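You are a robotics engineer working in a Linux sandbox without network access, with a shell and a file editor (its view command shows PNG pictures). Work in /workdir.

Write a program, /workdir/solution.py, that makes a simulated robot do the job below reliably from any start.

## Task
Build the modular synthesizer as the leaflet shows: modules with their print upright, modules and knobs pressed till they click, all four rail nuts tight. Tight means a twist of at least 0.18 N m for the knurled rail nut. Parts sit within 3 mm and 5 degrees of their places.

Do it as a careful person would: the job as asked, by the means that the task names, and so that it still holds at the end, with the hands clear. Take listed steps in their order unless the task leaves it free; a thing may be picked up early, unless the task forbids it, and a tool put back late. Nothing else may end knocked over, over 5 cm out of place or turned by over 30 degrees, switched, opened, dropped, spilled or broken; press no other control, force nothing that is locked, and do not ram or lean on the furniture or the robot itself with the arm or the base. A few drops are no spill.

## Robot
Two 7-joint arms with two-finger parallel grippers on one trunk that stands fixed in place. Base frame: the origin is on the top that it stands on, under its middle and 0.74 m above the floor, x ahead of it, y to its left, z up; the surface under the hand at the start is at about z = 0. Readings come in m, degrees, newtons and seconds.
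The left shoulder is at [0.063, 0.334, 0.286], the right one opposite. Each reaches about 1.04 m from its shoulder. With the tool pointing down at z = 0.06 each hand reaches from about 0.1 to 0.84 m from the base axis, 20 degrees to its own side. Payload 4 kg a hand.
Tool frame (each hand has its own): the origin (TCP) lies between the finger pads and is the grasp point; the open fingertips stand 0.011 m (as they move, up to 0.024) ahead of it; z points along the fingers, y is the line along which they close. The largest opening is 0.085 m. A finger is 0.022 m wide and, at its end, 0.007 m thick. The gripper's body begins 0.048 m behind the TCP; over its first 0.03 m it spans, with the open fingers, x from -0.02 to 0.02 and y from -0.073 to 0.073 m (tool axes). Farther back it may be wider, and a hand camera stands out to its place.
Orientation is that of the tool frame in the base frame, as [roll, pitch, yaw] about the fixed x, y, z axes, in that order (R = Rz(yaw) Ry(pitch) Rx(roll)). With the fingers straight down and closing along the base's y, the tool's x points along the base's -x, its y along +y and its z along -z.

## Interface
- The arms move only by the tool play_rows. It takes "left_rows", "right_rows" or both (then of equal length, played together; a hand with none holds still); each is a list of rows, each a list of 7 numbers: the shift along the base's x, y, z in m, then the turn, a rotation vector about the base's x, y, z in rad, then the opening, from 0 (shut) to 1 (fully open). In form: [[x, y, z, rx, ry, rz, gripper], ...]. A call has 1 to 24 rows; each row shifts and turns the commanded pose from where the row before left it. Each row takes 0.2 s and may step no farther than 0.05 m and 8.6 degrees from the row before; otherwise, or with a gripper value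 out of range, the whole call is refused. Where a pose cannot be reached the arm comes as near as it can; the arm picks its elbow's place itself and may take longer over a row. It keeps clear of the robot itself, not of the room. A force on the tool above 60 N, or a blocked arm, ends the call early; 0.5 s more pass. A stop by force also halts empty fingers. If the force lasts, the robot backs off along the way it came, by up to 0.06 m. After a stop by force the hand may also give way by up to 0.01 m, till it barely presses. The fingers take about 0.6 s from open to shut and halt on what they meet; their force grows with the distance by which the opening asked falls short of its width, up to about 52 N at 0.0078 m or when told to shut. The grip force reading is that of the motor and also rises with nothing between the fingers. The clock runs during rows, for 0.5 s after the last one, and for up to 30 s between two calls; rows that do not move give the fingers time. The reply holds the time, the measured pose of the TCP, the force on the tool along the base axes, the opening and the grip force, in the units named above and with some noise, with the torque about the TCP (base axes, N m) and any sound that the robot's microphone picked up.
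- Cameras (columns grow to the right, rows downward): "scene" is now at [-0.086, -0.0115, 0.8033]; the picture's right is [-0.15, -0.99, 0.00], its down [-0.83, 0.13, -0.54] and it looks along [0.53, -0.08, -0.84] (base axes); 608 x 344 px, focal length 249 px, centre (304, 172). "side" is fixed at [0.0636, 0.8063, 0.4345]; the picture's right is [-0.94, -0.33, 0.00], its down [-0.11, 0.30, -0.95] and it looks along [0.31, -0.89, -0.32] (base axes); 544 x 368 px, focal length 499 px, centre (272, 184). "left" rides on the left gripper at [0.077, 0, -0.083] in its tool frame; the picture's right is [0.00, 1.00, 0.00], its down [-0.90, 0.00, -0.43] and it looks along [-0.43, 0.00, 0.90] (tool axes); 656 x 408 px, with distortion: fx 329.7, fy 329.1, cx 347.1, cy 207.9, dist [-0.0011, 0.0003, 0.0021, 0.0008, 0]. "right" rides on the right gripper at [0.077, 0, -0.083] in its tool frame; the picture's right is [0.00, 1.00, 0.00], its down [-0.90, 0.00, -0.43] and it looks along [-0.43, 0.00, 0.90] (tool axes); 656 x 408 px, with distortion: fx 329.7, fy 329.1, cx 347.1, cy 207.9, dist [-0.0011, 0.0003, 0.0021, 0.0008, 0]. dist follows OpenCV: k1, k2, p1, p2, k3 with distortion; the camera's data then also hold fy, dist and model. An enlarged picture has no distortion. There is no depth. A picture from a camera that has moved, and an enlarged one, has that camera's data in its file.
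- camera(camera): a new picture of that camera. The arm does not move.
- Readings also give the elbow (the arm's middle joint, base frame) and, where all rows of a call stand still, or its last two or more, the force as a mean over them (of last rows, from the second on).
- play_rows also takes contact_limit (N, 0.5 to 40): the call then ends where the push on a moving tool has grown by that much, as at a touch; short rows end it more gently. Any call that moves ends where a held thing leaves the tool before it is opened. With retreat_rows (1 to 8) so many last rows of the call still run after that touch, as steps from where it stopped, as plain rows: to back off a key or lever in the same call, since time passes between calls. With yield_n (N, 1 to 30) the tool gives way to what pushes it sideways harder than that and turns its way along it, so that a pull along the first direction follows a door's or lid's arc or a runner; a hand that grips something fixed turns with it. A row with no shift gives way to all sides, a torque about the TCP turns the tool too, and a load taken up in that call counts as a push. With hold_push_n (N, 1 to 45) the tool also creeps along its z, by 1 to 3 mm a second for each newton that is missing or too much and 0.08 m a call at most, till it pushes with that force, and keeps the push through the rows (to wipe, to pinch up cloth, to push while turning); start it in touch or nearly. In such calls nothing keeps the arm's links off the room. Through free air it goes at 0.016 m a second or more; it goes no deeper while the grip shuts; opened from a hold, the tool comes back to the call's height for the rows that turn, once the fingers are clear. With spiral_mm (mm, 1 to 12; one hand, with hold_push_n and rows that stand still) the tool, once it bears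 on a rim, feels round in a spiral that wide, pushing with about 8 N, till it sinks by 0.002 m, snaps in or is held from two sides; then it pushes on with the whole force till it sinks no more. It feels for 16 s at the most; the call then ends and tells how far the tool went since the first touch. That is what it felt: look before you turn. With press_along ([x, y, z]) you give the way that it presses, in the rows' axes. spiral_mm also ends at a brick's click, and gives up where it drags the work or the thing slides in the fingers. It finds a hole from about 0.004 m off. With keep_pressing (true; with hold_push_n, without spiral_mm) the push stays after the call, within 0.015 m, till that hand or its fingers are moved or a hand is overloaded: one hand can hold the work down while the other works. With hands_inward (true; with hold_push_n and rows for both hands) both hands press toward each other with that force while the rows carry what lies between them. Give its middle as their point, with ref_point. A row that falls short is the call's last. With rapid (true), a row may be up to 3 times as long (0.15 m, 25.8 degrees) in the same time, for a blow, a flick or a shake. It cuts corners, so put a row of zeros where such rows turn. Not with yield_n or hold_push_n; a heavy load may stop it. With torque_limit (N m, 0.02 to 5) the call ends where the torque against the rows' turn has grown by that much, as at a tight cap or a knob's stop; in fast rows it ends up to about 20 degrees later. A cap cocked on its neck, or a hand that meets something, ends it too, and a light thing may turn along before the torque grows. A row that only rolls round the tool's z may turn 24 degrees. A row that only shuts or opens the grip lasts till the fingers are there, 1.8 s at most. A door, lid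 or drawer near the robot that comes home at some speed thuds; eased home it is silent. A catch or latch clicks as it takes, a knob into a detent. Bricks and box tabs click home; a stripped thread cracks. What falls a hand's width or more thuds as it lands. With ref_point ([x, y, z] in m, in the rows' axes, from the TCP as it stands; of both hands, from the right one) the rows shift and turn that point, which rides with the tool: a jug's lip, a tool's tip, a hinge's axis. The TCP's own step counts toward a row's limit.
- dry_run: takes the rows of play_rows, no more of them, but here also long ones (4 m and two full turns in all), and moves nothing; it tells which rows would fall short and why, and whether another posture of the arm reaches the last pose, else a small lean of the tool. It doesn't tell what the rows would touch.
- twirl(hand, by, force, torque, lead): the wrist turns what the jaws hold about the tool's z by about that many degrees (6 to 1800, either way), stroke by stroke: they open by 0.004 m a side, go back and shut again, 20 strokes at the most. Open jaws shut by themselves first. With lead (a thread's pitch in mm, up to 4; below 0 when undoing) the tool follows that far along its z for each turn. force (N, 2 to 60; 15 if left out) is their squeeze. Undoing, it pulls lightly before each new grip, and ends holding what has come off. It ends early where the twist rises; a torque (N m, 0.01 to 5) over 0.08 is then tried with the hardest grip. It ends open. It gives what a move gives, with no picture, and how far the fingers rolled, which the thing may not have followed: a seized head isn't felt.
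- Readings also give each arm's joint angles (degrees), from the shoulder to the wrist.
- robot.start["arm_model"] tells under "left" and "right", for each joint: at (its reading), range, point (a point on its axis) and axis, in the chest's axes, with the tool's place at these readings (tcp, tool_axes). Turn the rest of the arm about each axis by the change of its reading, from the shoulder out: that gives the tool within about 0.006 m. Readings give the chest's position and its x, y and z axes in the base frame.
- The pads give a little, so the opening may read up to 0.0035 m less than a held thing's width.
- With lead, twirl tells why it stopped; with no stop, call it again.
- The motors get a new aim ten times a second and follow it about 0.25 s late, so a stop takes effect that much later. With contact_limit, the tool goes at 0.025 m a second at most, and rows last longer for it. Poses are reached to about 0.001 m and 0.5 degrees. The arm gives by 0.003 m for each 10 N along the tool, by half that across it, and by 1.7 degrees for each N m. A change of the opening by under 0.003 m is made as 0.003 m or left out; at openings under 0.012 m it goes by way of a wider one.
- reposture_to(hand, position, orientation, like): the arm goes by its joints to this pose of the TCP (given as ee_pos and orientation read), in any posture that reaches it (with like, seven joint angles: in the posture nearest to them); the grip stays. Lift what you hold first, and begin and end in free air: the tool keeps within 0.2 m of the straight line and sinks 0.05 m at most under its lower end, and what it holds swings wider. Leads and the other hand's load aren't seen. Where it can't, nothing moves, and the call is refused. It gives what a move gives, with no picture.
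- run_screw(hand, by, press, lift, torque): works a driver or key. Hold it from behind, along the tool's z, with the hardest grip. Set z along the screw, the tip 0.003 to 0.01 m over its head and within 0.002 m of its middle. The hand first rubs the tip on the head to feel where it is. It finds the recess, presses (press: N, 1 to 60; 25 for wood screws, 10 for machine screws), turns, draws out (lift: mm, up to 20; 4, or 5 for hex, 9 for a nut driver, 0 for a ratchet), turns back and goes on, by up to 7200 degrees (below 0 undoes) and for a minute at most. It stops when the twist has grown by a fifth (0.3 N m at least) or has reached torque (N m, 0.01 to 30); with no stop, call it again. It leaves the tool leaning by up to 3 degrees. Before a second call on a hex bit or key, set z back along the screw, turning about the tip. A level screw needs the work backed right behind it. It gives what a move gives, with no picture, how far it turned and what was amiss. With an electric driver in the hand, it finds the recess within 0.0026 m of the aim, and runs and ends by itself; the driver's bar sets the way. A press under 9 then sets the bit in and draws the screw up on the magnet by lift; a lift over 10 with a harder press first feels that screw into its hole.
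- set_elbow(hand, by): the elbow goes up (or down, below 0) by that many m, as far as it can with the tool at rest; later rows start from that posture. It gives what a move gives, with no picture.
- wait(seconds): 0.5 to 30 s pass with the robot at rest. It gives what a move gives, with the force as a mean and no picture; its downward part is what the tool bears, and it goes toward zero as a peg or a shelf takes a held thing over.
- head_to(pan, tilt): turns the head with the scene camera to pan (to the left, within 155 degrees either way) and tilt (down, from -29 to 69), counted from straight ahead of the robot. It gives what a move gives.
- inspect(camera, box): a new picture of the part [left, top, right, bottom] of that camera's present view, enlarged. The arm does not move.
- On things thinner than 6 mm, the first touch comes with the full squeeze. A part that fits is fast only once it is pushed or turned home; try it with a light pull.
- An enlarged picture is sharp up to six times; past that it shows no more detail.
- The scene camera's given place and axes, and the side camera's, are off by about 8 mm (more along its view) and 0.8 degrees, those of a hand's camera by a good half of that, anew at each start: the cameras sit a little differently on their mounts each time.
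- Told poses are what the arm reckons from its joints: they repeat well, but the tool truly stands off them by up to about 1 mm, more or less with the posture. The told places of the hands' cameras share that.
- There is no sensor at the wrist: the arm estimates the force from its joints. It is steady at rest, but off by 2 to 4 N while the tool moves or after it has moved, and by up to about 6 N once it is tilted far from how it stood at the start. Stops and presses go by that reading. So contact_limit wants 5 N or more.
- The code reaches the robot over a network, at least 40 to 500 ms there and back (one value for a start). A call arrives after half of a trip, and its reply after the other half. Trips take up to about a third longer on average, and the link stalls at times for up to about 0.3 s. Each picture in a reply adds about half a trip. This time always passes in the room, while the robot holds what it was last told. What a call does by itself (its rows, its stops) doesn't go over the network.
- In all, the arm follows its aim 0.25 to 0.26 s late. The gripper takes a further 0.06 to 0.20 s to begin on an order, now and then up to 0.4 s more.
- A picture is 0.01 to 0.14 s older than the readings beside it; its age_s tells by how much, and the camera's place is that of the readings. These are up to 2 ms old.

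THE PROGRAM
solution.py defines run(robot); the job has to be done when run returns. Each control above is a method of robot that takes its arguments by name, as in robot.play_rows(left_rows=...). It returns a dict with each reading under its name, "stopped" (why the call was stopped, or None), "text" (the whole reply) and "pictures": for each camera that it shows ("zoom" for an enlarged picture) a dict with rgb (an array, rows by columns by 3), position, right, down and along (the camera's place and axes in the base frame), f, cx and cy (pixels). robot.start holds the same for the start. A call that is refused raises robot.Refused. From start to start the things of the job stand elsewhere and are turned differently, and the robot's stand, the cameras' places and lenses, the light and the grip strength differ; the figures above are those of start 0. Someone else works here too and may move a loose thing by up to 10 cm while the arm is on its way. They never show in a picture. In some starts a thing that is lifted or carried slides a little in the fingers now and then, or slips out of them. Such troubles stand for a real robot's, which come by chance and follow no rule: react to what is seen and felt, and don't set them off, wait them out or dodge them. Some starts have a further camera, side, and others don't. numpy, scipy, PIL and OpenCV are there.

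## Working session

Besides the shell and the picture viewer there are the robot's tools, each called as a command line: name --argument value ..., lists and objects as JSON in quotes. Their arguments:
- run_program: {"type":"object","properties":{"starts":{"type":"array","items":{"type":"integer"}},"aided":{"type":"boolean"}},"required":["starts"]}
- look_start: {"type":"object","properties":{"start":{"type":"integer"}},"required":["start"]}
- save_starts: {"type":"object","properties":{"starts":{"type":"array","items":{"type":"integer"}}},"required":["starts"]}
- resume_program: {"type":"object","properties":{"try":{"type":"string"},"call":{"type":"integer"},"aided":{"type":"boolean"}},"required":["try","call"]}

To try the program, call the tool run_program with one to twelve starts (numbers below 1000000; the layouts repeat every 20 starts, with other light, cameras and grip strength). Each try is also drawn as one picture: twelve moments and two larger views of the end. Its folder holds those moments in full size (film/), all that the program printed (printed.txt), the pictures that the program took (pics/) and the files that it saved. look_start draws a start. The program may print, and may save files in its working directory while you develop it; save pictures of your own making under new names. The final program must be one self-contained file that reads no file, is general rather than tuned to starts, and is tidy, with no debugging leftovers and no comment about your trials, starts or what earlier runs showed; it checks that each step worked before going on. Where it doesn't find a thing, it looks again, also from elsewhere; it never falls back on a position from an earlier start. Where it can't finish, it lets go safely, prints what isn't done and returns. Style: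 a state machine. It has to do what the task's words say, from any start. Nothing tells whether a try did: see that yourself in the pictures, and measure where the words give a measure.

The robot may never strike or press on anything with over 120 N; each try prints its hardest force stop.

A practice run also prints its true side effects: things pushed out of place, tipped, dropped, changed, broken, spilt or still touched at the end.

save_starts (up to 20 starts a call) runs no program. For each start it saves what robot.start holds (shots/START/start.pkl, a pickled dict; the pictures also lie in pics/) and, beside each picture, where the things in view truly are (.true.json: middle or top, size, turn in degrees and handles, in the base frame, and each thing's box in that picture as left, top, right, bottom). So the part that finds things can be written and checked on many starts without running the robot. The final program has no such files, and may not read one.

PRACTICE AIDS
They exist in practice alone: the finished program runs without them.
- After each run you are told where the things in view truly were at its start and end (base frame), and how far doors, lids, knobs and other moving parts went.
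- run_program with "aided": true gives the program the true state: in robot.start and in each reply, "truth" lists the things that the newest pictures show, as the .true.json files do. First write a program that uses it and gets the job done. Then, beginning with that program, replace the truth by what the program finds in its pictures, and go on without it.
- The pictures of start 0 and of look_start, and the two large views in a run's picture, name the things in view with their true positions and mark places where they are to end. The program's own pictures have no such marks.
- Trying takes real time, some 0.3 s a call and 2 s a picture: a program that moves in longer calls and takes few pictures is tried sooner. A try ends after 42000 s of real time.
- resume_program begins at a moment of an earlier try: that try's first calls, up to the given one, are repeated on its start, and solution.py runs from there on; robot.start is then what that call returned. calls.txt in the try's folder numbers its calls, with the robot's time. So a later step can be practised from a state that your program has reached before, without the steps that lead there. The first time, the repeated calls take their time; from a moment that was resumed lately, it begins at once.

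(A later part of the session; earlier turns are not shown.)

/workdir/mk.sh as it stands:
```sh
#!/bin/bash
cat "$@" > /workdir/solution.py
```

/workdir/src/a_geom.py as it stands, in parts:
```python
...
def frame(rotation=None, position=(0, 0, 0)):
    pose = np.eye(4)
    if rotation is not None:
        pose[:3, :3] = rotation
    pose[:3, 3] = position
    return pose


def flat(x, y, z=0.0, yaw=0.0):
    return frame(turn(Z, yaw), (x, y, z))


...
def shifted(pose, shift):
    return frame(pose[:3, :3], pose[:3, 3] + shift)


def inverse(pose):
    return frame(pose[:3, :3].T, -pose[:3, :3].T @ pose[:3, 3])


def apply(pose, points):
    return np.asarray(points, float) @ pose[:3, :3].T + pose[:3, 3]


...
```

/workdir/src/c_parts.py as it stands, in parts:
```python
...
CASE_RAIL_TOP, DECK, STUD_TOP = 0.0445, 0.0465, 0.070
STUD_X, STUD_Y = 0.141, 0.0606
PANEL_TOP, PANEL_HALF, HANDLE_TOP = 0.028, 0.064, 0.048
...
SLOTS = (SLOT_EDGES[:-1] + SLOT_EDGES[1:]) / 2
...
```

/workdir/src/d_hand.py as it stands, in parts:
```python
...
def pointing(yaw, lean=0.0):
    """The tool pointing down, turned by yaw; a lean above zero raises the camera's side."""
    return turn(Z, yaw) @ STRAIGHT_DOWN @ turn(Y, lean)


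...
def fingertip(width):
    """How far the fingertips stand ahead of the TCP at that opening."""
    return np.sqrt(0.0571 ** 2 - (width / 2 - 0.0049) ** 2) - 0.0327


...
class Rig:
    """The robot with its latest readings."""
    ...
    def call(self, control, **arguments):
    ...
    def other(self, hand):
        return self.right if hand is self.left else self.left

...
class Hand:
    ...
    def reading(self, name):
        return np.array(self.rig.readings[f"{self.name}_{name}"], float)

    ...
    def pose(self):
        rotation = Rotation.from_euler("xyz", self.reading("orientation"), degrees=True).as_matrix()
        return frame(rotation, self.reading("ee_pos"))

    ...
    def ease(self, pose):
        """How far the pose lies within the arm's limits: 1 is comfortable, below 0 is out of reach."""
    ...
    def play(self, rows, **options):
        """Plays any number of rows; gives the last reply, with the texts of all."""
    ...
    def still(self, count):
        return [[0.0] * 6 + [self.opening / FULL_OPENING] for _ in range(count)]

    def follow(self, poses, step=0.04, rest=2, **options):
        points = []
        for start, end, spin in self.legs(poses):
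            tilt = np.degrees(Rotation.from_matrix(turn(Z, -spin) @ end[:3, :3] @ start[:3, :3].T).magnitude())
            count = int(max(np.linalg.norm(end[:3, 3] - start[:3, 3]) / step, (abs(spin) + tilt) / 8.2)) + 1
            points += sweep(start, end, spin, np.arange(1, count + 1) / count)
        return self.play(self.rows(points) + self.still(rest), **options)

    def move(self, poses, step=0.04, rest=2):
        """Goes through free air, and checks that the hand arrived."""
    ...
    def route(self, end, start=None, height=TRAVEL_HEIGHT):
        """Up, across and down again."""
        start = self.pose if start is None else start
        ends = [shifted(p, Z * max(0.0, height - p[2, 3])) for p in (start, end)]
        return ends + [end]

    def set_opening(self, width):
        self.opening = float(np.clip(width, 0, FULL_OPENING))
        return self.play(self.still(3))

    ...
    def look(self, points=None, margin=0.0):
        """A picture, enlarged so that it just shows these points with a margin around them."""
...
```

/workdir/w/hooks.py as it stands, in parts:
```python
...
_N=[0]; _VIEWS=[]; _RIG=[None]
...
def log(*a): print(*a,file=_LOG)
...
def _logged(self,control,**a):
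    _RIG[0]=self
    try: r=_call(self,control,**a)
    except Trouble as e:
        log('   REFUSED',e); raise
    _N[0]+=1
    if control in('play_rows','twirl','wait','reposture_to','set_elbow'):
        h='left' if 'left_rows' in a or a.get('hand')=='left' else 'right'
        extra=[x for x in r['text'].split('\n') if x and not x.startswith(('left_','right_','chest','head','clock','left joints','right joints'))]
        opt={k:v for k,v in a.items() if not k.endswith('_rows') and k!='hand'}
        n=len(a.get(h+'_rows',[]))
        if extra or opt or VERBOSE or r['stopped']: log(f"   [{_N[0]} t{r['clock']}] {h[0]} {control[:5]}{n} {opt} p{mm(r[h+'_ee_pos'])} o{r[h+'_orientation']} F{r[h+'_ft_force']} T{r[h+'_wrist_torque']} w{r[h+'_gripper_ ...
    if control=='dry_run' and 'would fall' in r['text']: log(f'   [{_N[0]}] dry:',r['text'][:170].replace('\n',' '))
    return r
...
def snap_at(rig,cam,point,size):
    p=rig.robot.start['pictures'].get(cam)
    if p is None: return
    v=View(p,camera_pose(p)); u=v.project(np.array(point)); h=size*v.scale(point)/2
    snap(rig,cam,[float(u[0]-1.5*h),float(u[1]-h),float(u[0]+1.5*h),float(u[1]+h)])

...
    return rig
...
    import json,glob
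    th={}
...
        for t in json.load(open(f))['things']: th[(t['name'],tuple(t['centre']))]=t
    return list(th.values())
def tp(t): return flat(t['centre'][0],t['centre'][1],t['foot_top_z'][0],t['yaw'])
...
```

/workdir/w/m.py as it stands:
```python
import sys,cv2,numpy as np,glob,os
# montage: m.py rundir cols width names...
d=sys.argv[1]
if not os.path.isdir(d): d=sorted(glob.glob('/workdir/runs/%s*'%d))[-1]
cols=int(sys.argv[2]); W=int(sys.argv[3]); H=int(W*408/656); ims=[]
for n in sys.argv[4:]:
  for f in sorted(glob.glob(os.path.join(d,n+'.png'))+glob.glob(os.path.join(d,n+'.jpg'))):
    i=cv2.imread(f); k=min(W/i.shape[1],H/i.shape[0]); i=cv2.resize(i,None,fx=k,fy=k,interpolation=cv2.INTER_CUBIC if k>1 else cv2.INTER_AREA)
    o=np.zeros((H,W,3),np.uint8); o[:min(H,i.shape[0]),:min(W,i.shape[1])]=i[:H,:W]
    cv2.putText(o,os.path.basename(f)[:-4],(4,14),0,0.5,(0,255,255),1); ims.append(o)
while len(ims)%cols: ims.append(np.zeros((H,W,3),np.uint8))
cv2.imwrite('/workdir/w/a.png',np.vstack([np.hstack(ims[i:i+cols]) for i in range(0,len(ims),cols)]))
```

```bash
cd /workdir
python3 - <<'EOF'
s=open('/workdir/w/hooks.py').read()
s=s.replace("g{r[h+'_gripper_force']} {extra}","g{r[h+'_gripper_force']} {r['stopped'] or ''} {extra}")
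s=s.replace("if extra or opt or VERBOSE","if extra or opt or VERBOSE or r['stopped']")
s+='''
def resume_rig(robot,start,n=0):
    s0=_pk.load(open('/workdir/shots/%d/start.pkl'%start,'rb')); now=robot.start
    robot.start=s0; rig=Rig(robot); rig.readings=now; _N[0]=n
    for h in rig.hands: h.opening=h.width if h.reading('gripper_force')<5 else 0
    return rig
def shot_truth(s):
    import json,glob
    th={}
    for f in sorted(glob.glob(f'/workdir/shots/{s%20}/pics/*.true.json')):
        for t in json.load(open(f))['things']: th[(t['name'],tuple(t['centre']))]=t
    return list(th.values())
def tp(t): return flat(t['centre'][0],t['centre'][1],t['foot_top_z'][0],t['yaw'])
def exact(h,p,tol=0.0003,step=0.02):
    for k in range(4):
        r=h.follow([p],step=step,rest=3); d=inverse(p)@h.pose
        if r['stopped'] or (np.linalg.norm(d[:3,3])<tol and Rotation.from_matrix(d[:3,:3]).magnitude()<np.radians(.15)): break
'''
open('/workdir/w/hooks.py','w').write(s)
EOF
cat > w/p3.py <<'EOF'
VERBOSE=True
def run(robot):
    rig=Rig(robot); T=shot_truth(0)
    get=lambda n:[t for t in T if n in t['name']]
    case=tp(get('case')[0])
    def grasp(m,flip): return m@frame(pointing(180*flip),(0,0,PANEL_TOP+0.005+0.0244))
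    errs=[(0,0),(0.001,0),(0,0.0015),(-0.0015,0),(0,0)]
    for i,n in enumerate(('oscil','wobb','filter','envel','output')):
        m=tp(get(n)[0]); h=rig.left if m[1,3]>-0.1 else rig.right
        o=rig.other(h); pk=frame(pointing(180+40*o.side),(0.30,0.52*o.side,0.28))
        if np.linalg.norm(o.pose[:3,3]-pk[:3,3])>.05: o.move(o.route(pk))
        goal=case@flat(SLOTS[i]+errs[i][0],errs[i][1],CASE_RAIL_TOP+0.002-PANEL_TOP)
        flip=max((0,1),key=lambda f:min(h.ease(grasp(m,f)),h.ease(grasp(goal,f))))
        g=grasp(m,flip); p=grasp(goal,flip); log(n,'flip',flip,h.ease(g),h.ease(p))
        h.opening=0.025
        h.move(h.route(shifted(g,Z*0.03))); exact(h,g,0.0005,0.01)
        h.set_opening(0)
        h.move(h.route(shifted(p,Z*0.035))); exact(h,shifted(p,Z*0.03))
        h.follow([shifted(p,Z*0.002)],step=0.005,contact_limit=8)
        for f in (15,25,40):
            r=h.play(h.still(5),hold_push_n=f)
            if 'snap' in r['text']: break
        h.play(h.still(4),hold_push_n=3)
        h.set_opening(0.025); h.follow([shifted(p,Z*0.06)],step=0.03); h.look(goal[:3,3]+Z*.03,0.08)
    h=rig.left
    rails=sorted([tp(t) for t in get('clamp')],key=lambda p:p[0,3])
    for r,sy,off in zip(rails,(-1,1),(0.0,0.065)):
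        goal=case@flat(0,sy*STUD_Y,DECK)
        def grasp(m): return m@frame(pointing(180),(off,0,0.0015+0.0244))
        g=grasp(r); p=grasp(goal); log('rail',h.ease(g),h.ease(p))
        h.opening=0.035
        h.move(h.route(shifted(g,Z*0.03))); exact(h,g,0.0005,0.01); h.look()
        h.set_opening(0); h.look()
        h.move(h.route(shifted(p,Z*0.035))); exact(h,shifted(p,Z*0.028)); h.look(); snap_at(rig,'side',apply(goal,(-.141,0,.02)),0.08)
        h.follow([shifted(p,Z*0.0)],step=0.005,contact_limit=6); h.look(); snap_at(rig,'side',apply(goal,(-.141,0,.02)),0.08)
        h.play(h.still(5),hold_push_n=8)
        h.play(h.still(4),hold_push_n=3)
        h.set_opening(0.022); h.follow([shifted(p,Z*0.08)],step=0.03); h.look()
    h.move(h.route(frame(pointing(180+40*h.side),(0.30,0.52*h.side,0.28))))
EOF
./mk.sh src/[a-z]_*.py w/hooks.py w/p3.py
```

```text
(no output)
```

run_program --starts '[0]' --aided true

```text
start 0: the program crashed; ended at 235 s after 124 calls; force stops 0; side effects: none; picture: runs/008_start0/film.png
truly, at the start (base frame, m): module case middle [0.35, -0.15, 0.046], turned -90.0 degrees; clamp rail middle [0.475, -0.15, 0.017], turned -91.0 degrees; clamp rail middle [0.525, -0.15, 0.017], turned -89.0 degrees; oscillator module middle [0.507, 0.086, 0.035], turned -24.0 degrees; wobbler module middle [0.342, 0.27, 0.035], turned 24.0 degrees; filter module middle [0.482, 0.277, 0.035], turned -138.0 degrees; envelope module middle [0.485, -0.385, 0.035], turned -90.0 degrees; output module middle [0.32, 0.085, 0.035], turned -90.0 degrees; knurled rail nut middle [0.439, -0.452, 0.019], turned -172.0 degrees; knurled rail nut middle [0.457, -0.563, 0.019], turned -95.0 degrees; knurled rail nut middle [0.585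, -0.505, 0.019], turned 157.0 degrees; knurled rail nut middle [0.552, -0.576, 0.019], turned 161.0 degrees; module knob middle [0.22, -0.375, 0.009], turned -24.0 degrees; module knob middle [0.332, -0.591, 0.02], turned -1.0 degrees; module knob middle [0.398, -0.458, 0.02], turned 122.0 degrees; module knob middle [0.22, -0.537, 0.009], turned -175.0 degrees
truly, at the end (base frame, m): module case middle [0.35, -0.15, 0.046], turned -90.0 degrees; clamp rail middle [0.29, -0.151, 0.063], turned -90.0 degrees; clamp rail middle [0.525, -0.15, 0.017], turned -89.0 degrees; oscillator module middle [0.35, -0.054, 0.053], turned -90.0 degrees; wobbler module middle [0.35, -0.105, 0.053], turned -90.0 degrees; filter module middle [0.35, -0.153, 0.053], turned -90.0 degrees; envelope module middle [0.35, -0.206, 0.053], turned -90.0 degrees; output module middle [0.35, -0.254, 0.053], turned -90.0 degrees; knurled rail nut middle [0.439, -0.452, 0.019], turned -172.0 degrees; knurled rail nut middle [0.457, -0.563, 0.019], turned -95.0 degrees; knurled rail nut middle [0.585, -0.505, 0.019], turned 157.0 degrees; knurled rail nut middle [0.552, -0.576, 0.019], turned 161.0 degrees; module knob middle [0.22, -0.375, 0.009], turned -24.0 degrees; module knob middle [0.332, -0.591, 0.02], turned -1.0 degrees; module knob middle [0.398, -0.458, 0.02], turned 122.0 degrees; module knob middle [0.22, -0.537, 0.009], turned -175.0 degrees
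Traceback (most recent call last):
  File "solution.py", line 825, in run
    h.move(h.route(shifted(g,Z*0.03))); exact(h,g,0.0005,0.01); h.look()
    ~~~~~~^^^^^^^^^^^^^^^^^^^^^^^^^^^^
  File "solution.py", line 605, in move
    raise Trouble(f"the {self.name} hand fell short")
<run_path>.Trouble: the left hand fell short
```

```bash
cd /workdir; sed -e 's/T\[[^]]*\] //' runs/008_start0/log.txt | grep -v "play_[0-9]* {} .*g0\.[0-9]  \[\]" | cut -c1-190; tail -3 runs/008_start0/log.txt; ls runs/008_start0/v*; python3 w/m.py 008 3 520 'v009[6-9]' 'v01*'
```

```text
oscil flip 1 1.0 1.0
   [8 t20.3] l play_3 {} p[506.9 85.5 68.2] o[-179.8, 0.1, -24.0] F[1.5, 0.0, -0.2] w0.008 g52.3  []
   [9 t24.0] l play_15 {} p[350.1 -53.0 121.8] o[-179.9, -0.3, -89.9] F[-0.4, -1.0, -2.6] w0.008 g51.8  []
   [10 t25.4] l play_4 {} p[350.2 -53.2 116.6] o[-179.8, 0.2, -89.8] F[-0.1, 2.2, -2.0] w0.008 g52.0  []
   [11 t26.9] l play_4 {} p[350.1 -53.3 116.8] o[179.7, -0.2, -90.3] F[0.9, 1.8, -1.2] w0.008 g52.0  []
   [12 t28.4] l play_4 {} p[350.1 -53.4 117.3] o[-179.8, 0.2, -89.8] F[-0.5, 0.0, -2.9] w0.008 g51.5  []
   [13 t29.9] l play_4 {} p[350.2 -54.3 117.0] o[-179.9, -0.3, -90.3] F[0.4, -0.1, -1.9] w0.008 g51.3  []
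   [14 t32.0] l play_8 {'contact_limit': 8} p[350.3 -53.9 94.8] o[179.7, 0.3, -89.9] F[0.8, 0.0, -2.9] w0.008 g51.7 stopped in row 7 (left hand): the force on the tool changed by as much as 
   [15 t33.7] l play_5 {'hold_push_n': 15} p[350.3 -53.8 92.9] o[179.7, 0.4, -89.9] F[-2.6, 4.3, 14.2] w0.008 g51.9  []
   [16 t35.4] l play_5 {'hold_push_n': 25} p[350.2 -53.7 86.2] o[179.9, 0.2, -89.9] F[-4.2, 8.7, 21.9] w0.008 g52.0  ['heard: snap']
   [17 t36.9] l play_4 {'hold_push_n': 3} p[350.2 -53.7 86.3] o[179.8, 0.2, -89.9] F[-0.1, 2.4, 1.8] w0.008 g51.7  []
wobb flip 0 0.8066207039440864 1.0
   [26 t52.6] l play_3 {} p[342.3 270.0 68.5] o[-179.9, -0.3, -156.3] F[-0.1, -0.5, -2.1] w0.008 g51.2  []
   [27 t58.1] l play_24 {} p[345.9 15.7 159.7] o[-179.9, 0.1, 10.5] F[-0.5, 2.5, -2.0] w0.008 g52.5  []
   [28 t61.4] l play_13 {} p[348.1 -104.8 121.9] o[179.9, 0.0, 90.2] F[-1.1, 0.2, -4.5] w0.008 g51.2  []
   [29 t62.9] l play_4 {} p[350.4 -105.2 117.0] o[179.9, 0.0, 90.2] F[-1.0, 0.5, -2.4] w0.008 g51.9  []
   [30 t64.3] l play_4 {} p[350.4 -105.3 117.0] o[179.9, 0.0, 90.2] F[-1.0, 0.4, -2.5] w0.008 g51.7  []
   [31 t65.8] l play_4 {} p[349.6 -105.1 116.4] o[179.9, 0.0, 89.7] F[-0.6, -0.2, -1.2] w0.008 g51.4  []
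   [32 t67.3] l play_4 {} p[350.0 -105.9 117.1] o[-179.7, 0.2, 90.0] F[-0.9, 0.2, -1.1] w0.008 g52.1  []
   [33 t69.6] l play_8 {'contact_limit': 8} p[349.9 -104.5 89.0] o[-179.8, 0.2, 90.0] F[-0.1, 3.2, -2.7] w0.008 g51.7  []
   [34 t71.3] l play_5 {'hold_push_n': 15} p[350.6 -105.0 87.8] o[-179.7, 0.0, 90.0] F[-3.4, 6.3, 15.0] w0.008 g51.4  []
   [35 t73.0] l play_5 {'hold_push_n': 25} p[350.6 -105.2 87.7] o[-179.9, -0.2, 90.0] F[-4.3, 8.4, 23.9] w0.008 g51.9  []
   [36 t74.7] l play_5 {'hold_push_n': 40} p[350.3 -104.7 86.6] o[-179.9, 0.1, 90.0] F[-9.0, 15.0, 40.6] w0.008 g51.4  ['heard: snap']
   [37 t76.2] l play_4 {'hold_push_n': 3} p[350.3 -104.7 86.6] o[-179.9, 0.1, 90.0] F[-1.0, 3.2, 1.1] w0.008 g51.7  []
filter flip 1 1.0 1.0
   [47 t95.7] l play_3 {} p[482.6 277.7 68.5] o[-179.8, 0.1, -138.0] F[-0.4, 0.5, -1.3] w0.008 g51.8  []
   [48 t100.0] l play_18 {} p[351.1 -153.7 121.8] o[179.8, 0.0, -90.0] F[-0.9, -0.6, -3.0] w0.008 g51.6  []
   [49 t101.5] l play_4 {} p[351.3 -152.2 116.4] o[179.8, -0.1, -90.0] F[0.7, 0.0, -2.0] w0.008 g51.1  []
   [50 t103.0] l play_4 {} p[352.0 -152.9 117.2] o[-179.7, -0.1, -90.0] F[0.7, 0.6, -2.8] w0.008 g51.8  []
   [51 t104.5] l play_4 {} p[351.4 -151.9 116.7] o[179.8, 0.0, -90.0] F[-0.1, 0.0, -3.1] w0.008 g51.9  []
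   [52 t106.0] l play_4 {} p[351.2 -152.8 117.3] o[179.8, 0.0, -90.0] F[0.1, -0.7, -2.2] w0.008 g51.5  []
   [53 t108.2] l play_8 {'contact_limit': 8} p[350.8 -152.0 87.8] o[180.0, 0.1, -90.0] F[-1.8, 1.6, -0.9] w0.008 g52.1  []
   [54 t109.9] l play_5 {'hold_push_n': 15} p[350.8 -152.4 87.4] o[180.0, 0.1, -90.0] F[-4.4, 5.9, 14.5] w0.008 g52.0  []
   [55 t111.6] l play_5 {'hold_push_n': 25} p[350.7 -152.5 87.4] o[-179.9, 0.2, -90.0] F[-6.0, 9.1, 23.0] w0.008 g51.8  []
   [56 t113.3] l play_5 {'hold_push_n': 40} p[349.8 -151.9 86.6] o[-179.8, 0.0, -90.0] F[-10.6, 15.6, 39.7] w0.008 g52.2  ['heard: snap']
   [57 t114.8] l play_4 {'hold_push_n': 3} p[349.8 -151.9 86.6] o[-179.8, 0.0, -90.0] F[-2.3, 2.9, 0.8] w0.008 g51.9  []
envel flip 0 1.0 1.0
   [67 t137.5] r play_3 {} p[484.9 -384.7 68.4] o[179.8, 0.3, 90.0] F[0.0, -1.2, -0.1] w0.008 g51.5  []
   [68 t140.6] r play_12 {} p[349.7 -203.9 122.1] o[180.0, -0.1, 89.9] F[0.6, -0.6, -1.4] w0.008 g52.2  []
   [69 t142.1] r play_4 {} p[350.0 -204.7 117.2] o[180.0, -0.1, 89.9] F[-0.9, 0.4, -0.8] w0.008 g52.1  []
   [70 t143.6] r play_4 {} p[350.0 -204.7 116.9] o[180.0, -0.1, 89.9] F[-1.0, 0.2, -1.1] w0.008 g52.1  []
   [71 t145.1] r play_4 {} p[350.2 -203.8 116.2] o[-179.9, 0.4, 90.4] F[-0.5, 0.0, -1.8] w0.008 g51.3  []
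   [72 t146.6] r play_4 {} p[350.1 -204.7 117.0] o[-180.0, -0.1, 89.9] F[-0.3, -0.9, -1.7] w0.008 g52.0  []
   [73 t148.9] r play_8 {'contact_limit': 8} p[350.3 -204.9 89.2] o[-180.0, 0.2, 89.9] F[1.1, -4.0, -0.3] w0.008 g51.5  []
   [74 t150.6] r play_5 {'hold_push_n': 15} p[350.4 -205.0 87.8] o[179.9, 0.3, 90.0] F[0.1, -6.9, 12.3] w0.008 g51.3  []
   [75 t152.3] r play_5 {'hold_push_n': 25} p[350.5 -205.0 87.7] o[179.8, 0.3, 90.0] F[-1.8, -7.7, 22.9] w0.008 g52.1  []
   [76 t154.0] r play_5 {'hold_push_n': 40} p[350.3 -205.3 86.6] o[179.8, 0.2, 90.0] F[-4.4, -8.5, 40.4] w0.008 g52.1  ['heard: snap']
   [77 t155.4] r play_4 {'hold_push_n': 3} p[350.3 -205.3 86.6] o[179.8, 0.2, 90.0] F[2.2, -5.1, 2.7] w0.008 g52.0  []
output flip 1 1.0 1.0
   [87 t177.6] l play_3 {} p[320.0 85.3 68.4] o[179.7, 0.1, -89.8] F[0.2, 0.6, -2.1] w0.008 g52.2  []
   [88 t181.3] l play_15 {} p[349.9 -254.2 121.9] o[-179.9, -0.4, -90.2] F[-1.8, 0.4, -2.5] w0.008 g52.2  []
   [89 t182.8] l play_4 {} p[349.6 -254.0 117.1] o[-179.9, 0.1, -89.7] F[0.6, 0.7, -1.2] w0.008 g51.9  []
   [90 t184.3] l play_4 {} p[350.7 -254.2 116.6] o[-179.9, 0.1, -90.2] F[0.3, 2.3, -1.6] w0.008 g51.8  []
   [91 t185.8] l play_4 {} p[349.9 -253.8 116.7] o[179.9, 0.1, -89.9] F[2.6, 2.9, -1.3] w0.008 g52.0  []
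   [92 t187.3] l play_4 {} p[349.9 -253.8 117.2] o[179.9, 0.1, -89.9] F[2.6, 2.8, -1.2] w0.008 g51.9  []
   [93 t189.6] l play_8 {'contact_limit': 8} p[350.0 -254.1 88.7] o[179.9, -0.4, -89.9] F[1.4, 0.0, -2.6] w0.008 g52.2  []
   [94 t191.2] l play_5 {'hold_push_n': 15} p[350.3 -254.4 87.4] o[179.9, -0.1, -90.0] F[-1.1, 7.2, 14.7] w0.008 g51.3  []
   [95 t192.9] l play_5 {'hold_push_n': 25} p[350.3 -254.4 87.2] o[180.0, -0.2, -90.0] F[-1.8, 10.6, 24.0] w0.008 g51.5  []
   [96 t194.6] l play_5 {'hold_push_n': 40} p[350.1 -254.1 86.3] o[180.0, -0.6, -90.0] F[-7.3, 20.0, 39.3] w0.008 g51.8  ['heard: snap']
   [97 t196.1] l play_4 {'hold_push_n': 3} p[350.1 -254.2 86.3] o[180.0, -0.5, -90.0] F[-0.2, 4.3, 2.2] w0.008 g51.8  []
rail 1.0 1.0
   [107 t211.5] l play_3 {} p[475.5 -149.7 37.1] o[179.9, -0.3, -90.7] F[1.0, 0.5, -0.6] w0.0147 g51.8  []
   [109 t215.1] l play_13 {} p[289.2 -149.2 117.9] o[-179.9, 0.4, -90.0] F[0.4, 0.1, -4.0] w0.0147 g51.8  []
   [110 t216.6] l play_4 {} p[289.1 -150.8 111.6] o[-180.0, -0.1, -90.0] F[0.1, 0.0, -2.6] w0.0147 g51.5  []
   [111 t218.0] l play_4 {} p[290.1 -150.1 111.3] o[-180.0, -0.1, -90.0] F[-0.1, 0.3, -2.1] w0.0147 g51.5  []
   [112 t219.5] l play_4 {} p[289.0 -149.8 111.4] o[-180.0, -0.1, -90.0] F[0.0, 0.3, -2.1] w0.0147 g52.5  []
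   [113 t221.0] l play_4 {} p[289.0 -149.8 111.3] o[-180.0, -0.1, -90.0] F[0.0, 0.3, -2.0] w0.0147 g51.9  []
   [116 t223.9] l play_8 {'contact_limit': 6} p[289.9 -149.9 83.5] o[180.0, -0.3, -90.1] F[1.9, 0.0, 0.0] w0.0147 g51.6  []
   [119 t226.2] l play_5 {'hold_push_n': 8} p[290.2 -150.5 83.4] o[-179.9, -0.2, -90.1] F[0.0, 2.0, 5.2] w0.0147 g52.0  []
   [120 t227.7] l play_4 {'hold_push_n': 3} p[290.2 -150.4 83.5] o[-179.9, -0.1, -90.1] F[0.8, 0.2, 0.8] w0.0147 g51.6  []
rail 0.061355666720736 1.0
   [124 t234.8] l play_13 {} p[520.9 -212.3 160.4] o[180.0, -0.1, -88.7] F[0.4, -0.3, 0.9] w0.0352 g0.1  ['left hand out of reach, approached as far as the arm can: row 8 (row 8: joint 4 at 
   [122 t231.7] l play_5 {} p[291.4 -149.7 162.1] o[-179.9, 0.1, -90.1] F[0.7, 1.8, -0.6] T[-0.14, 0.12, -0.1] w0.0221 g0.0  []
rail 0.061355666720736 1.0
   [124 t234.8] l play_13 {} p[520.9 -212.3 160.4] o[180.0, -0.1, -88.7] F[0.4, -0.3, 0.9] T[0.13, 0.11, 0.11] w0.0352 g0.1  ['left hand out of reach, approached as far as the arm can: row 8 (row 8: joint 4 at its end (1 is at the shoulder); short by 0.005 m and 0.0 degrees)']
runs/008_start0/v0020.png
runs/008_start0/v0040.png
runs/008_start0/v0060.png
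runs/008_start0/v0080.png
runs/008_start0/v0100.png
runs/008_start0/v0106.png
runs/008_start0/v0108.png
runs/008_start0/v0114.png
runs/008_start0/v0115.png
runs/008_start0/v0117.png
runs/008_start0/v0118.png
runs/008_start0/v0123.png
runs/008_start0/views.pkl
```

View /workdir/w/a.png

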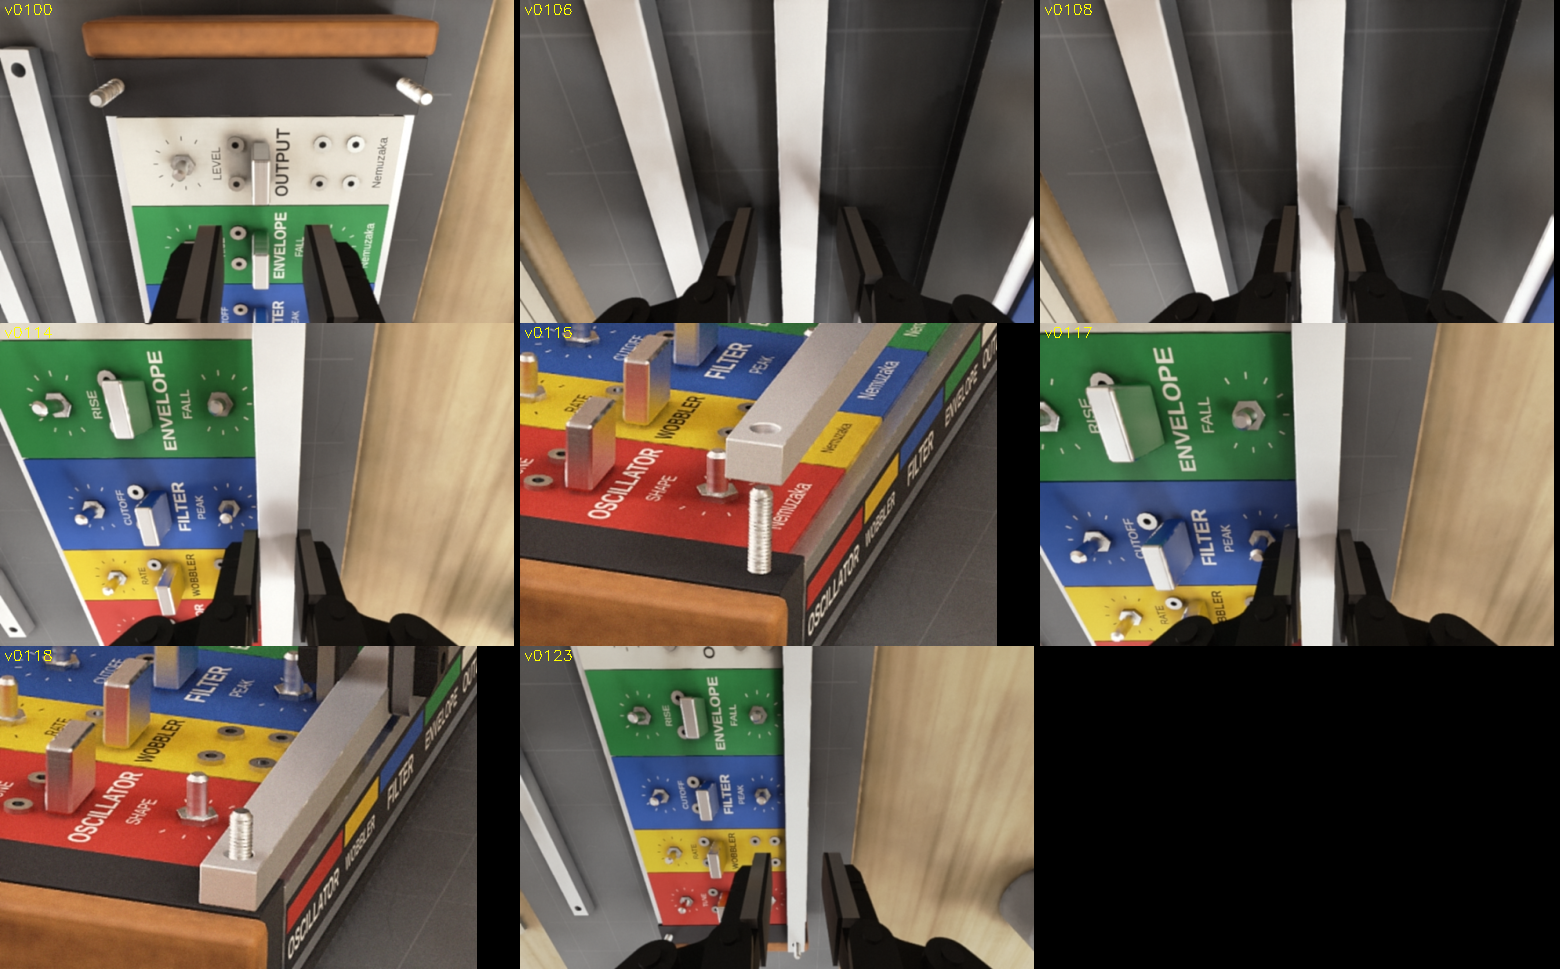

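```bash
cd /workdir
cat > w/p4.py <<'EOF'
VERBOSE=True
def run(robot):
    rig=resume_rig(robot,0,123); T=shot_truth(0)
    get=lambda n:[t for t in T if n in t['name']]
    case=tp(get('case')[0])
    h=rig.left; h.move(h.route(frame(pointing(180+40*h.side),(0.30,0.52*h.side,0.28))))
    h=rig.right
    r=sorted([tp(t) for t in get('clamp')],key=lambda p:p[0,3])[1]
    goal=case@flat(0,STUD_Y,DECK)
    def grasp(m): return m@frame(pointing(180),(0.068,0,0.0015+0.0244))
    g=grasp(r); p=grasp(goal); log('rail',h.ease(g),h.ease(p))
    h.opening=0.035
    h.move(h.route(shifted(g,Z*0.03))); exact(h,g,0.0006,0.01); h.look()
    h.set_opening(0); h.look()
    h.move([shifted(g,Z*0.03)],step=.01); h.look()
    h.move(h.route(shifted(p,Z*0.035))); exact(h,shifted(p,Z*0.028),.0006); h.look(); snap_at(rig,'side',apply(goal,(-.141,0,.02)),0.08)
    h.follow([shifted(p,Z*0.0)],step=0.005,contact_limit=6); h.look(); snap_at(rig,'side',apply(goal,(-.141,0,.02)),0.08)
    h.play(h.still(5),hold_push_n=8)
    h.play(h.still(4),hold_push_n=3)
    h.set_opening(0.022); h.follow([shifted(p,Z*0.08)],step=0.03); h.look()
    n=tp(get('nut')[0]); goal=case@flat(STUD_X,-STUD_Y,STUD_TOP)
    def grasp(m): return frame(pointing(180),m[:3,3]+Z*(0.003+fingertip(.026)))
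    g=grasp(n); p=grasp(goal); h.opening=0.042
    h.move(h.route(shifted(g,Z*0.03))); exact(h,g,0.0006,0.01); h.look(n[:3,3],.04)
    h.set_opening(0); h.look(n[:3,3],.04)
    h.move(h.route(shifted(p,Z*0.012))); exact(h,shifted(p,Z*0.005),.0005); h.look(goal[:3,3],.04)
    h.follow([shifted(p,-Z*0.012)],step=0.003,contact_limit=5); h.look(goal[:3,3],.04)
    h.play(h.still(4),hold_push_n=5); h.look(goal[:3,3],.04)
    for k in range(3):
        r=rig.call('twirl',hand='right',by=720,lead=1.0,torque=0.25); h.look(goal[:3,3],.04)
EOF
./mk.sh src/[a-z]_*.py w/hooks.py w/p4.py
```

```text
(no output)
```

resume_program --try "008_start0" --call 123

```text
start 0: the program ran to its end; ended at 468 s after 50 calls; force stops 0; side effects: none; picture: runs/009_start0/film.png
truly, at the start (base frame, m): module case middle [0.35, -0.15, 0.046], turned -90.0 degrees; clamp rail middle [0.475, -0.15, 0.017], turned -91.0 degrees; clamp rail middle [0.525, -0.15, 0.017], turned -89.0 degrees; oscillator module middle [0.507, 0.086, 0.035], turned -24.0 degrees; wobbler module middle [0.342, 0.27, 0.035], turned 24.0 degrees; filter module middle [0.482, 0.277, 0.035], turned -138.0 degrees; envelope module middle [0.485, -0.385, 0.035], turned -90.0 degrees; output module middle [0.32, 0.085, 0.035], turned -90.0 degrees; knurled rail nut middle [0.439, -0.452, 0.019], turned -172.0 degrees; knurled rail nut middle [0.457, -0.563, 0.019], turned -95.0 degrees; knurled rail nut middle [0.585, -0.505, 0.019], turned 157.0 degrees; knurled rail nut middle [0.552, -0.576, 0.019], turned 161.0 degrees; module knob middle [0.22, -0.375, 0.009], turned -24.0 degrees; module knob middle [0.332, -0.591, 0.02], turned -1.0 degrees; module knob middle [0.398, -0.458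, 0.02], turned 122.0 degrees; module knob middle [0.22, -0.537, 0.009], turned -175.0 degrees
truly, at the end (base frame, m): module case middle [0.35, -0.15, 0.046], turned -90.0 degrees; clamp rail middle [0.29, -0.151, 0.063], turned -90.0 degrees; clamp rail middle [0.41, -0.151, 0.063], turned -90.0 degrees; oscillator module middle [0.35, -0.054, 0.053], turned -90.0 degrees; wobbler module middle [0.35, -0.105, 0.053], turned -90.0 degrees; filter module middle [0.35, -0.153, 0.053], turned -90.0 degrees; envelope module middle [0.35, -0.206, 0.053], turned -90.0 degrees; output module middle [0.35, -0.254, 0.053], turned -90.0 degrees; knurled rail nut middle [0.289, -0.291, 0.076], turned -165.0 degrees; knurled rail nut middle [0.457, -0.563, 0.019], turned -95.0 degrees; knurled rail nut middle [0.585, -0.505, 0.019], turned 157.0 degrees; knurled rail nut middle [0.552, -0.576, 0.019], turned 161.0 degrees; module knob middle [0.22, -0.375, 0.009], turned -24.0 degrees; module knob middle [0.332, -0.591, 0.02], turned -1.0 degrees; module knob middle [0.398, -0.458, 0.02], turned 122.0 degrees; module knob middle [0.336, -0.352, 0.02], turned 44.0 degrees
```

```bash
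cd /workdir; cat runs/009_start0/log.txt | tail -n +6 | cut -c1-420; python3 w/m.py 009 4 400 'v0*'
```

```text
   [128 t245.9] r play_4 {} p[525.9 -218.6 37.1] o[179.6, -0.3, -88.8] F[-0.6, -0.6, -1.0] T[0.18, -0.08, 0.11] w0.0352 g0.0  []
   [129 t247.4] r play_4 {} p[526.1 -217.4 37.3] o[-179.8, 0.1, -89.3] F[-0.7, -0.5, -0.8] T[0.14, -0.1, 0.09] w0.0352 g0.1  []
   [131 t249.4] r play_3 {} p[526.0 -217.5 37.2] o[-179.8, 0.1, -89.2] F[-1.2, -0.4, -0.8] T[0.07, -0.2, 0.05] w0.0147 g51.8  []
   [133 t251.4] r play_5 {} p[526.2 -218.3 67.0] o[179.8, 0.0, -88.8] F[-0.7, -0.2, -2.4] T[-0.01, -0.1, -0.08] w0.0147 g51.5  []
   [135 t254.4] r play_10 {} p[410.6 -218.1 118.2] o[-179.8, 0.0, -90.2] F[-0.8, -0.6, -0.9] T[-0.03, -0.04, 0.0] w0.0147 g52.3  []
   [136 t255.9] r play_4 {} p[410.7 -218.4 111.1] o[-179.8, 0.0, -90.2] F[0.0, 0.0, -1.7] T[0.01, -0.02, 0.03] w0.0147 g52.3  []
   [137 t257.4] r play_4 {} p[411.1 -217.6 111.9] o[179.6, 0.0, -89.7] F[-0.9, -0.2, -2.4] T[0.09, -0.09, -0.01] w0.0147 g51.9  []
   [138 t258.9] r play_4 {} p[410.3 -217.6 111.2] o[-179.8, -0.3, -90.2] F[0.6, -1.5, -1.3] T[0.22, 0.06, 0.03] w0.0147 g51.8  []
   [139 t260.3] r play_4 {} p[410.5 -217.7 110.9] o[179.8, 0.2, -90.2] F[-0.5, -1.2, -1.1] T[0.18, -0.09, 0.03] w0.0147 g52.0  []
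   [142 t263.2] r play_8 {'contact_limit': 6} p[411.1 -218.5 83.8] o[179.8, 0.1, -89.7] F[-0.1, -1.0, -2.1] T[0.13, 0.07, 0.11] w0.0147 g51.7  []
   [145 t265.5] r play_5 {'hold_push_n': 8} p[411.6 -218.6 83.2] o[-179.9, 0.2, -89.6] F[-0.2, -3.3, 5.3] T[0.62, 0.12, 0.07] w0.0147 g51.5  []
   [146 t267.0] r play_4 {'hold_push_n': 3} p[411.4 -218.6 83.2] o[179.9, 0.1, -89.6] F[-0.8, -1.3, -0.1] T[0.05, 0.01, -0.03] w0.0147 g51.7  []
   [147 t268.5] r play_3 {} p[410.9 -218.6 82.1] o[180.0, 0.1, -89.6] F[-0.1, -0.4, -0.4] T[0.07, 0.08, -0.05] w0.0221 g0.1  []
   [148 t270.2] r play_5 {} p[410.4 -217.8 164.1] o[-179.9, 0.1, -90.1] F[-0.1, -1.8, -0.4] T[0.25, -0.07, -0.1] w0.0221 g0.1  []
   [150 t275.0] r play_18 {} p[439.3 -451.2 67.9] o[-179.9, 0.0, -0.1] F[0.1, -1.7, 0.4] T[0.26, 0.11, -0.02] w0.0419 g0.1  []
   [151 t277.1] r play_7 {} p[438.9 -452.3 38.6] o[-179.9, 0.0, -0.1] F[-0.5, -0.7, -0.6] T[0.16, -0.03, 0.03] w0.0419 g0.1  []
   [152 t278.6] r play_4 {} p[438.3 -452.5 37.4] o[179.7, 0.0, 0.2] F[0.6, -0.8, 0.0] T[0.11, 0.06, -0.03] w0.0419 g0.0  []
   [153 t280.1] r play_4 {} p[439.7 -451.9 37.4] o[-179.8, -0.1, 0.2] F[0.4, -1.1, -0.9] T[0.2, 0.15, -0.13] w0.0419 g0.1  []
   [154 t281.6] r play_4 {} p[438.9 -451.6 38.3] o[179.7, 0.0, -0.3] F[0.0, -0.6, -0.1] T[0.16, 0.1, -0.08] w0.0419 g0.1  []
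   [156 t283.6] r play_3 {} p[438.9 -451.5 38.3] o[179.7, 0.0, -0.3] F[0.0, -0.6, 0.1] T[0.15, 0.09, -0.08] w0.0256 g51.9  []
   [158 t287.4] r play_14 {} p[288.9 -291.4 119.7] o[-179.9, 0.2, 0.1] F[-0.7, -1.2, -0.5] T[0.33, -0.06, 0.06] w0.0256 g51.7  []
   [159 t288.8] r play_4 {} p[289.7 -290.9 112.6] o[-179.9, -0.3, 0.1] F[1.3, -0.9, 0.5] T[0.2, 0.23, -0.15] w0.0256 g52.0  []
   [160 t290.3] r play_4 {} p[289.7 -290.9 112.6] o[-179.9, -0.3, 0.1] F[1.3, -1.0, 0.5] T[0.24, 0.2, -0.14] w0.0256 g51.6  []
   [161 t291.8] r play_4 {} p[289.6 -290.7 113.4] o[-179.9, 0.2, 0.1] F[0.1, -1.0, -0.3] T[0.28, 0.07, -0.08] w0.0256 g52.7  []
   [162 t293.3] r play_4 {} p[289.1 -291.5 112.3] o[179.8, 0.3, -0.3] F[-0.5, 0.1, -1.1] T[0.03, -0.02, -0.11] w0.0256 g52.1  []
   [164 t295.4] r play_8 {'contact_limit': 5} p[289.5 -291.1 102.1] o[179.8, 0.3, -0.3] F[0.1, -0.8, 0.7] T[0.1, 0.0, 0.04] w0.0256 g52.1 stopped in row 6 (right hand): the force on the tool changed by as much as was asked; the commanded pose now lies on the row's line, as far along as the tool got ["stopped in row 6 (right hand): the force on the tool changed by as much as was asked; the commanded pose now lies on t
   [166 t297.2] r play_4 {'hold_push_n': 5} p[289.5 -291.1 102.1] o[179.9, 0.3, -0.3] F[-0.5, -0.6, 3.6] T[0.09, 0.05, 0.06] w0.0256 g52.0  []
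   [168 t348.6] r twirl0 {'by': 720, 'lead': 1.0, 'torque': 0.25} p[289.1 -291.7 100.0] o[179.7, 0.2, -179.9] F[-0.8, -1.3, 0.3] T[0.17, -0.07, 0.06] w0.0381 g0.0  ['fingers rolled: 720.0', 'strokes: 5']
   [170 t408.1] r twirl0 {'by': 720, 'lead': 1.0, 'torque': 0.25} p[289.6 -291.5 98.6] o[179.9, 0.6, 179.8] F[-0.5, -0.6, -0.8] T[0.13, -0.1, -0.07] w0.0381 g0.0  ['fingers rolled: 720.0', 'strokes: 5']
   [172 t467.4] r twirl0 {'by': 720, 'lead': 1.0, 'torque': 0.25} p[289.8 -291.0 97.6] o[-179.4, 0.9, -179.9] F[-0.4, 0.3, 0.6] T[-0.04, -0.13, 0.06] w0.0381 g0.1  ['fingers rolled: 720.0', 'strokes: 5']
```

View /workdir/w/a.png

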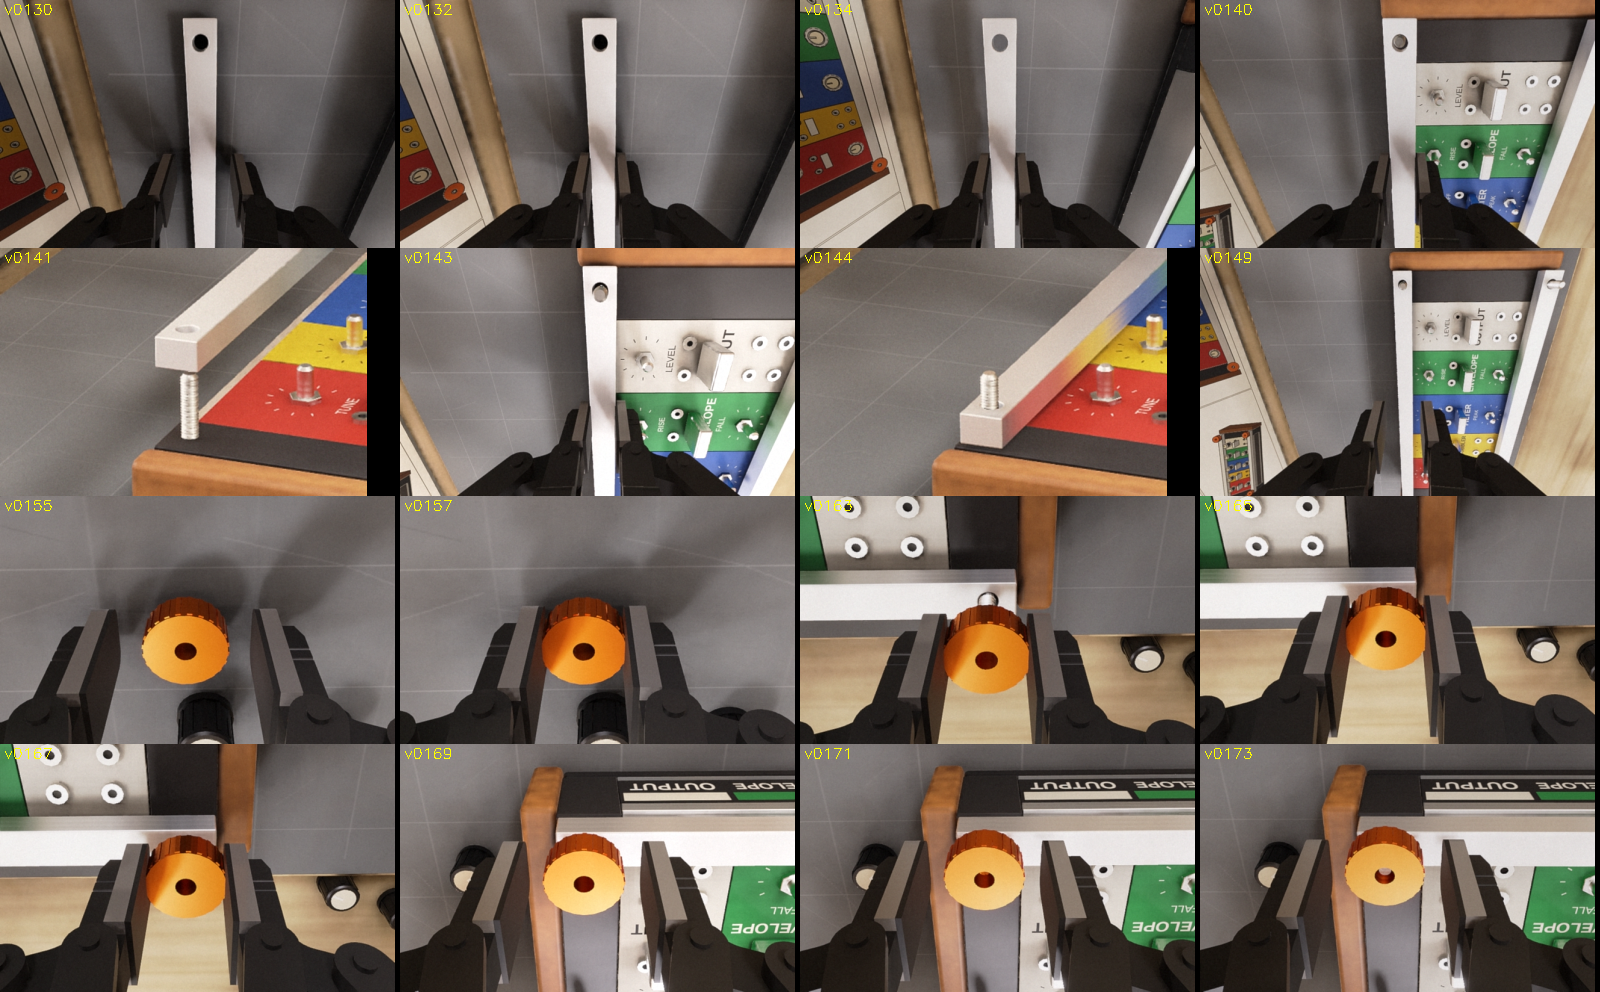

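```bash
cd /workdir; tail -3 runs/009_start0/calls.txt; head -2 runs/009_start0/calls.txt
cat > w/p5.py <<'EOF'
VERBOSE=True
def run(robot):
    rig=resume_rig(robot,0,173); T=shot_truth(0)
    get=lambda n:[t for t in T if n in t['name']]
    case=tp(get('case')[0]); h=rig.right; goal=case@flat(STUD_X,-STUD_Y,STUD_TOP)
    for k in range(3):
        r=rig.call('twirl',hand='right',by=540,lead=1.0,torque=0.25); h.look(goal[:3,3],.04); log(r['text'])
        if r['stopped']: break
    h.follow([shifted(h.pose,Z*0.05)])
    for i,(kn,err) in enumerate(zip(get('knob')[1:3],(0,0.001))):
        n=tp(kn); goal=case@flat(SLOTS[4-i],0.036+err,DECK)
        def grasp(m): return frame(pointing(90),m[:3,3]+Z*(0.005+fingertip(.02)))
        g=grasp(n); p=grasp(goal); h.opening=0.036
        h.move(h.route(shifted(g,Z*0.03))); h.move([g],.01,3); h.look(n[:3,3],.03)
        h.set_opening(0); h.look(n[:3,3],.03)
        h.move(h.route(shifted(p,Z*0.03))); h.move([shifted(p,Z*0.022)],.01,3); h.look(goal[:3,3]+Z*.015,.035)
        h.follow([shifted(p,-Z*0.002)],step=0.003,contact_limit=5); h.look(goal[:3,3],.035)
        for f in (5,10,15,20,30,40):
            r=h.play(h.still(5),hold_push_n=f)
            if 'heard' in r['text']: break
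        h.play(h.still(4),hold_push_n=3); h.look(goal[:3,3],.035)
        h.set_opening(0.028); h.follow([shifted(p,Z*0.06)],step=0.03); h.look(goal[:3,3],.035); snap_at(rig,'side',goal[:3,3],0.1)
EOF
./mk.sh src/[a-z]_*.py w/hooks.py w/p5.py
```

```text
171 408.2 s inspect
172 467.4 s twirl
173 467.6 s inspect
1 5.0 s play_rows
2 11.1 s play_rows
```

resume_program --try "009_start0" --call 173

```text
start 0: the program ran to its end; ended at 543 s after 46 calls; force stops 0; side effects: none; picture: runs/010_start0/film.png
truly, at the start (base frame, m): module case middle [0.35, -0.15, 0.046], turned -90.0 degrees; clamp rail middle [0.475, -0.15, 0.017], turned -91.0 degrees; clamp rail middle [0.525, -0.15, 0.017], turned -89.0 degrees; oscillator module middle [0.507, 0.086, 0.035], turned -24.0 degrees; wobbler module middle [0.342, 0.27, 0.035], turned 24.0 degrees; filter module middle [0.482, 0.277, 0.035], turned -138.0 degrees; envelope module middle [0.485, -0.385, 0.035], turned -90.0 degrees; output module middle [0.32, 0.085, 0.035], turned -90.0 degrees; knurled rail nut middle [0.439, -0.452, 0.019], turned -172.0 degrees; knurled rail nut middle [0.457, -0.563, 0.019], turned -95.0 degrees; knurled rail nut middle [0.585, -0.505, 0.019], turned 157.0 degrees; knurled rail nut middle [0.552, -0.576, 0.019], turned 161.0 degrees; module knob middle [0.22, -0.375, 0.009], turned -24.0 degrees; module knob middle [0.332, -0.591, 0.02], turned -1.0 degrees; module knob middle [0.398, -0.458, 0.02], turned 122.0 degrees; module knob middle [0.22, -0.537, 0.009], turned -175.0 degrees
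truly, at the end (base frame, m): module case middle [0.35, -0.15, 0.046], turned -90.0 degrees; clamp rail middle [0.29, -0.151, 0.063], turned -90.0 degrees; clamp rail middle [0.411, -0.151, 0.063], turned -90.0 degrees; oscillator module middle [0.35, -0.054, 0.053], turned -90.0 degrees; wobbler module middle [0.35, -0.105, 0.053], turned -90.0 degrees; filter module middle [0.35, -0.153, 0.053], turned -90.0 degrees; envelope module middle [0.35, -0.206, 0.053], turned -90.0 degrees; output module middle [0.35, -0.255, 0.053], turned -90.0 degrees; knurled rail nut middle [0.289, -0.291, 0.076], turned 174.0 degrees; knurled rail nut middle [0.457, -0.563, 0.019], turned -95.0 degrees; knurled rail nut middle [0.585, -0.505, 0.019], turned 157.0 degrees; knurled rail nut middle [0.552, -0.576, 0.019], turned 161.0 degrees; module knob middle [0.22, -0.375, 0.009], turned -24.0 degrees; module knob middle [0.386, -0.255, 0.068], turned -2.0 degrees; module knob middle [0.385, -0.206, 0.069], turned 112.0 degrees; module knob middle [0.336, -0.352, 0.02], turned 44.0 degrees
```

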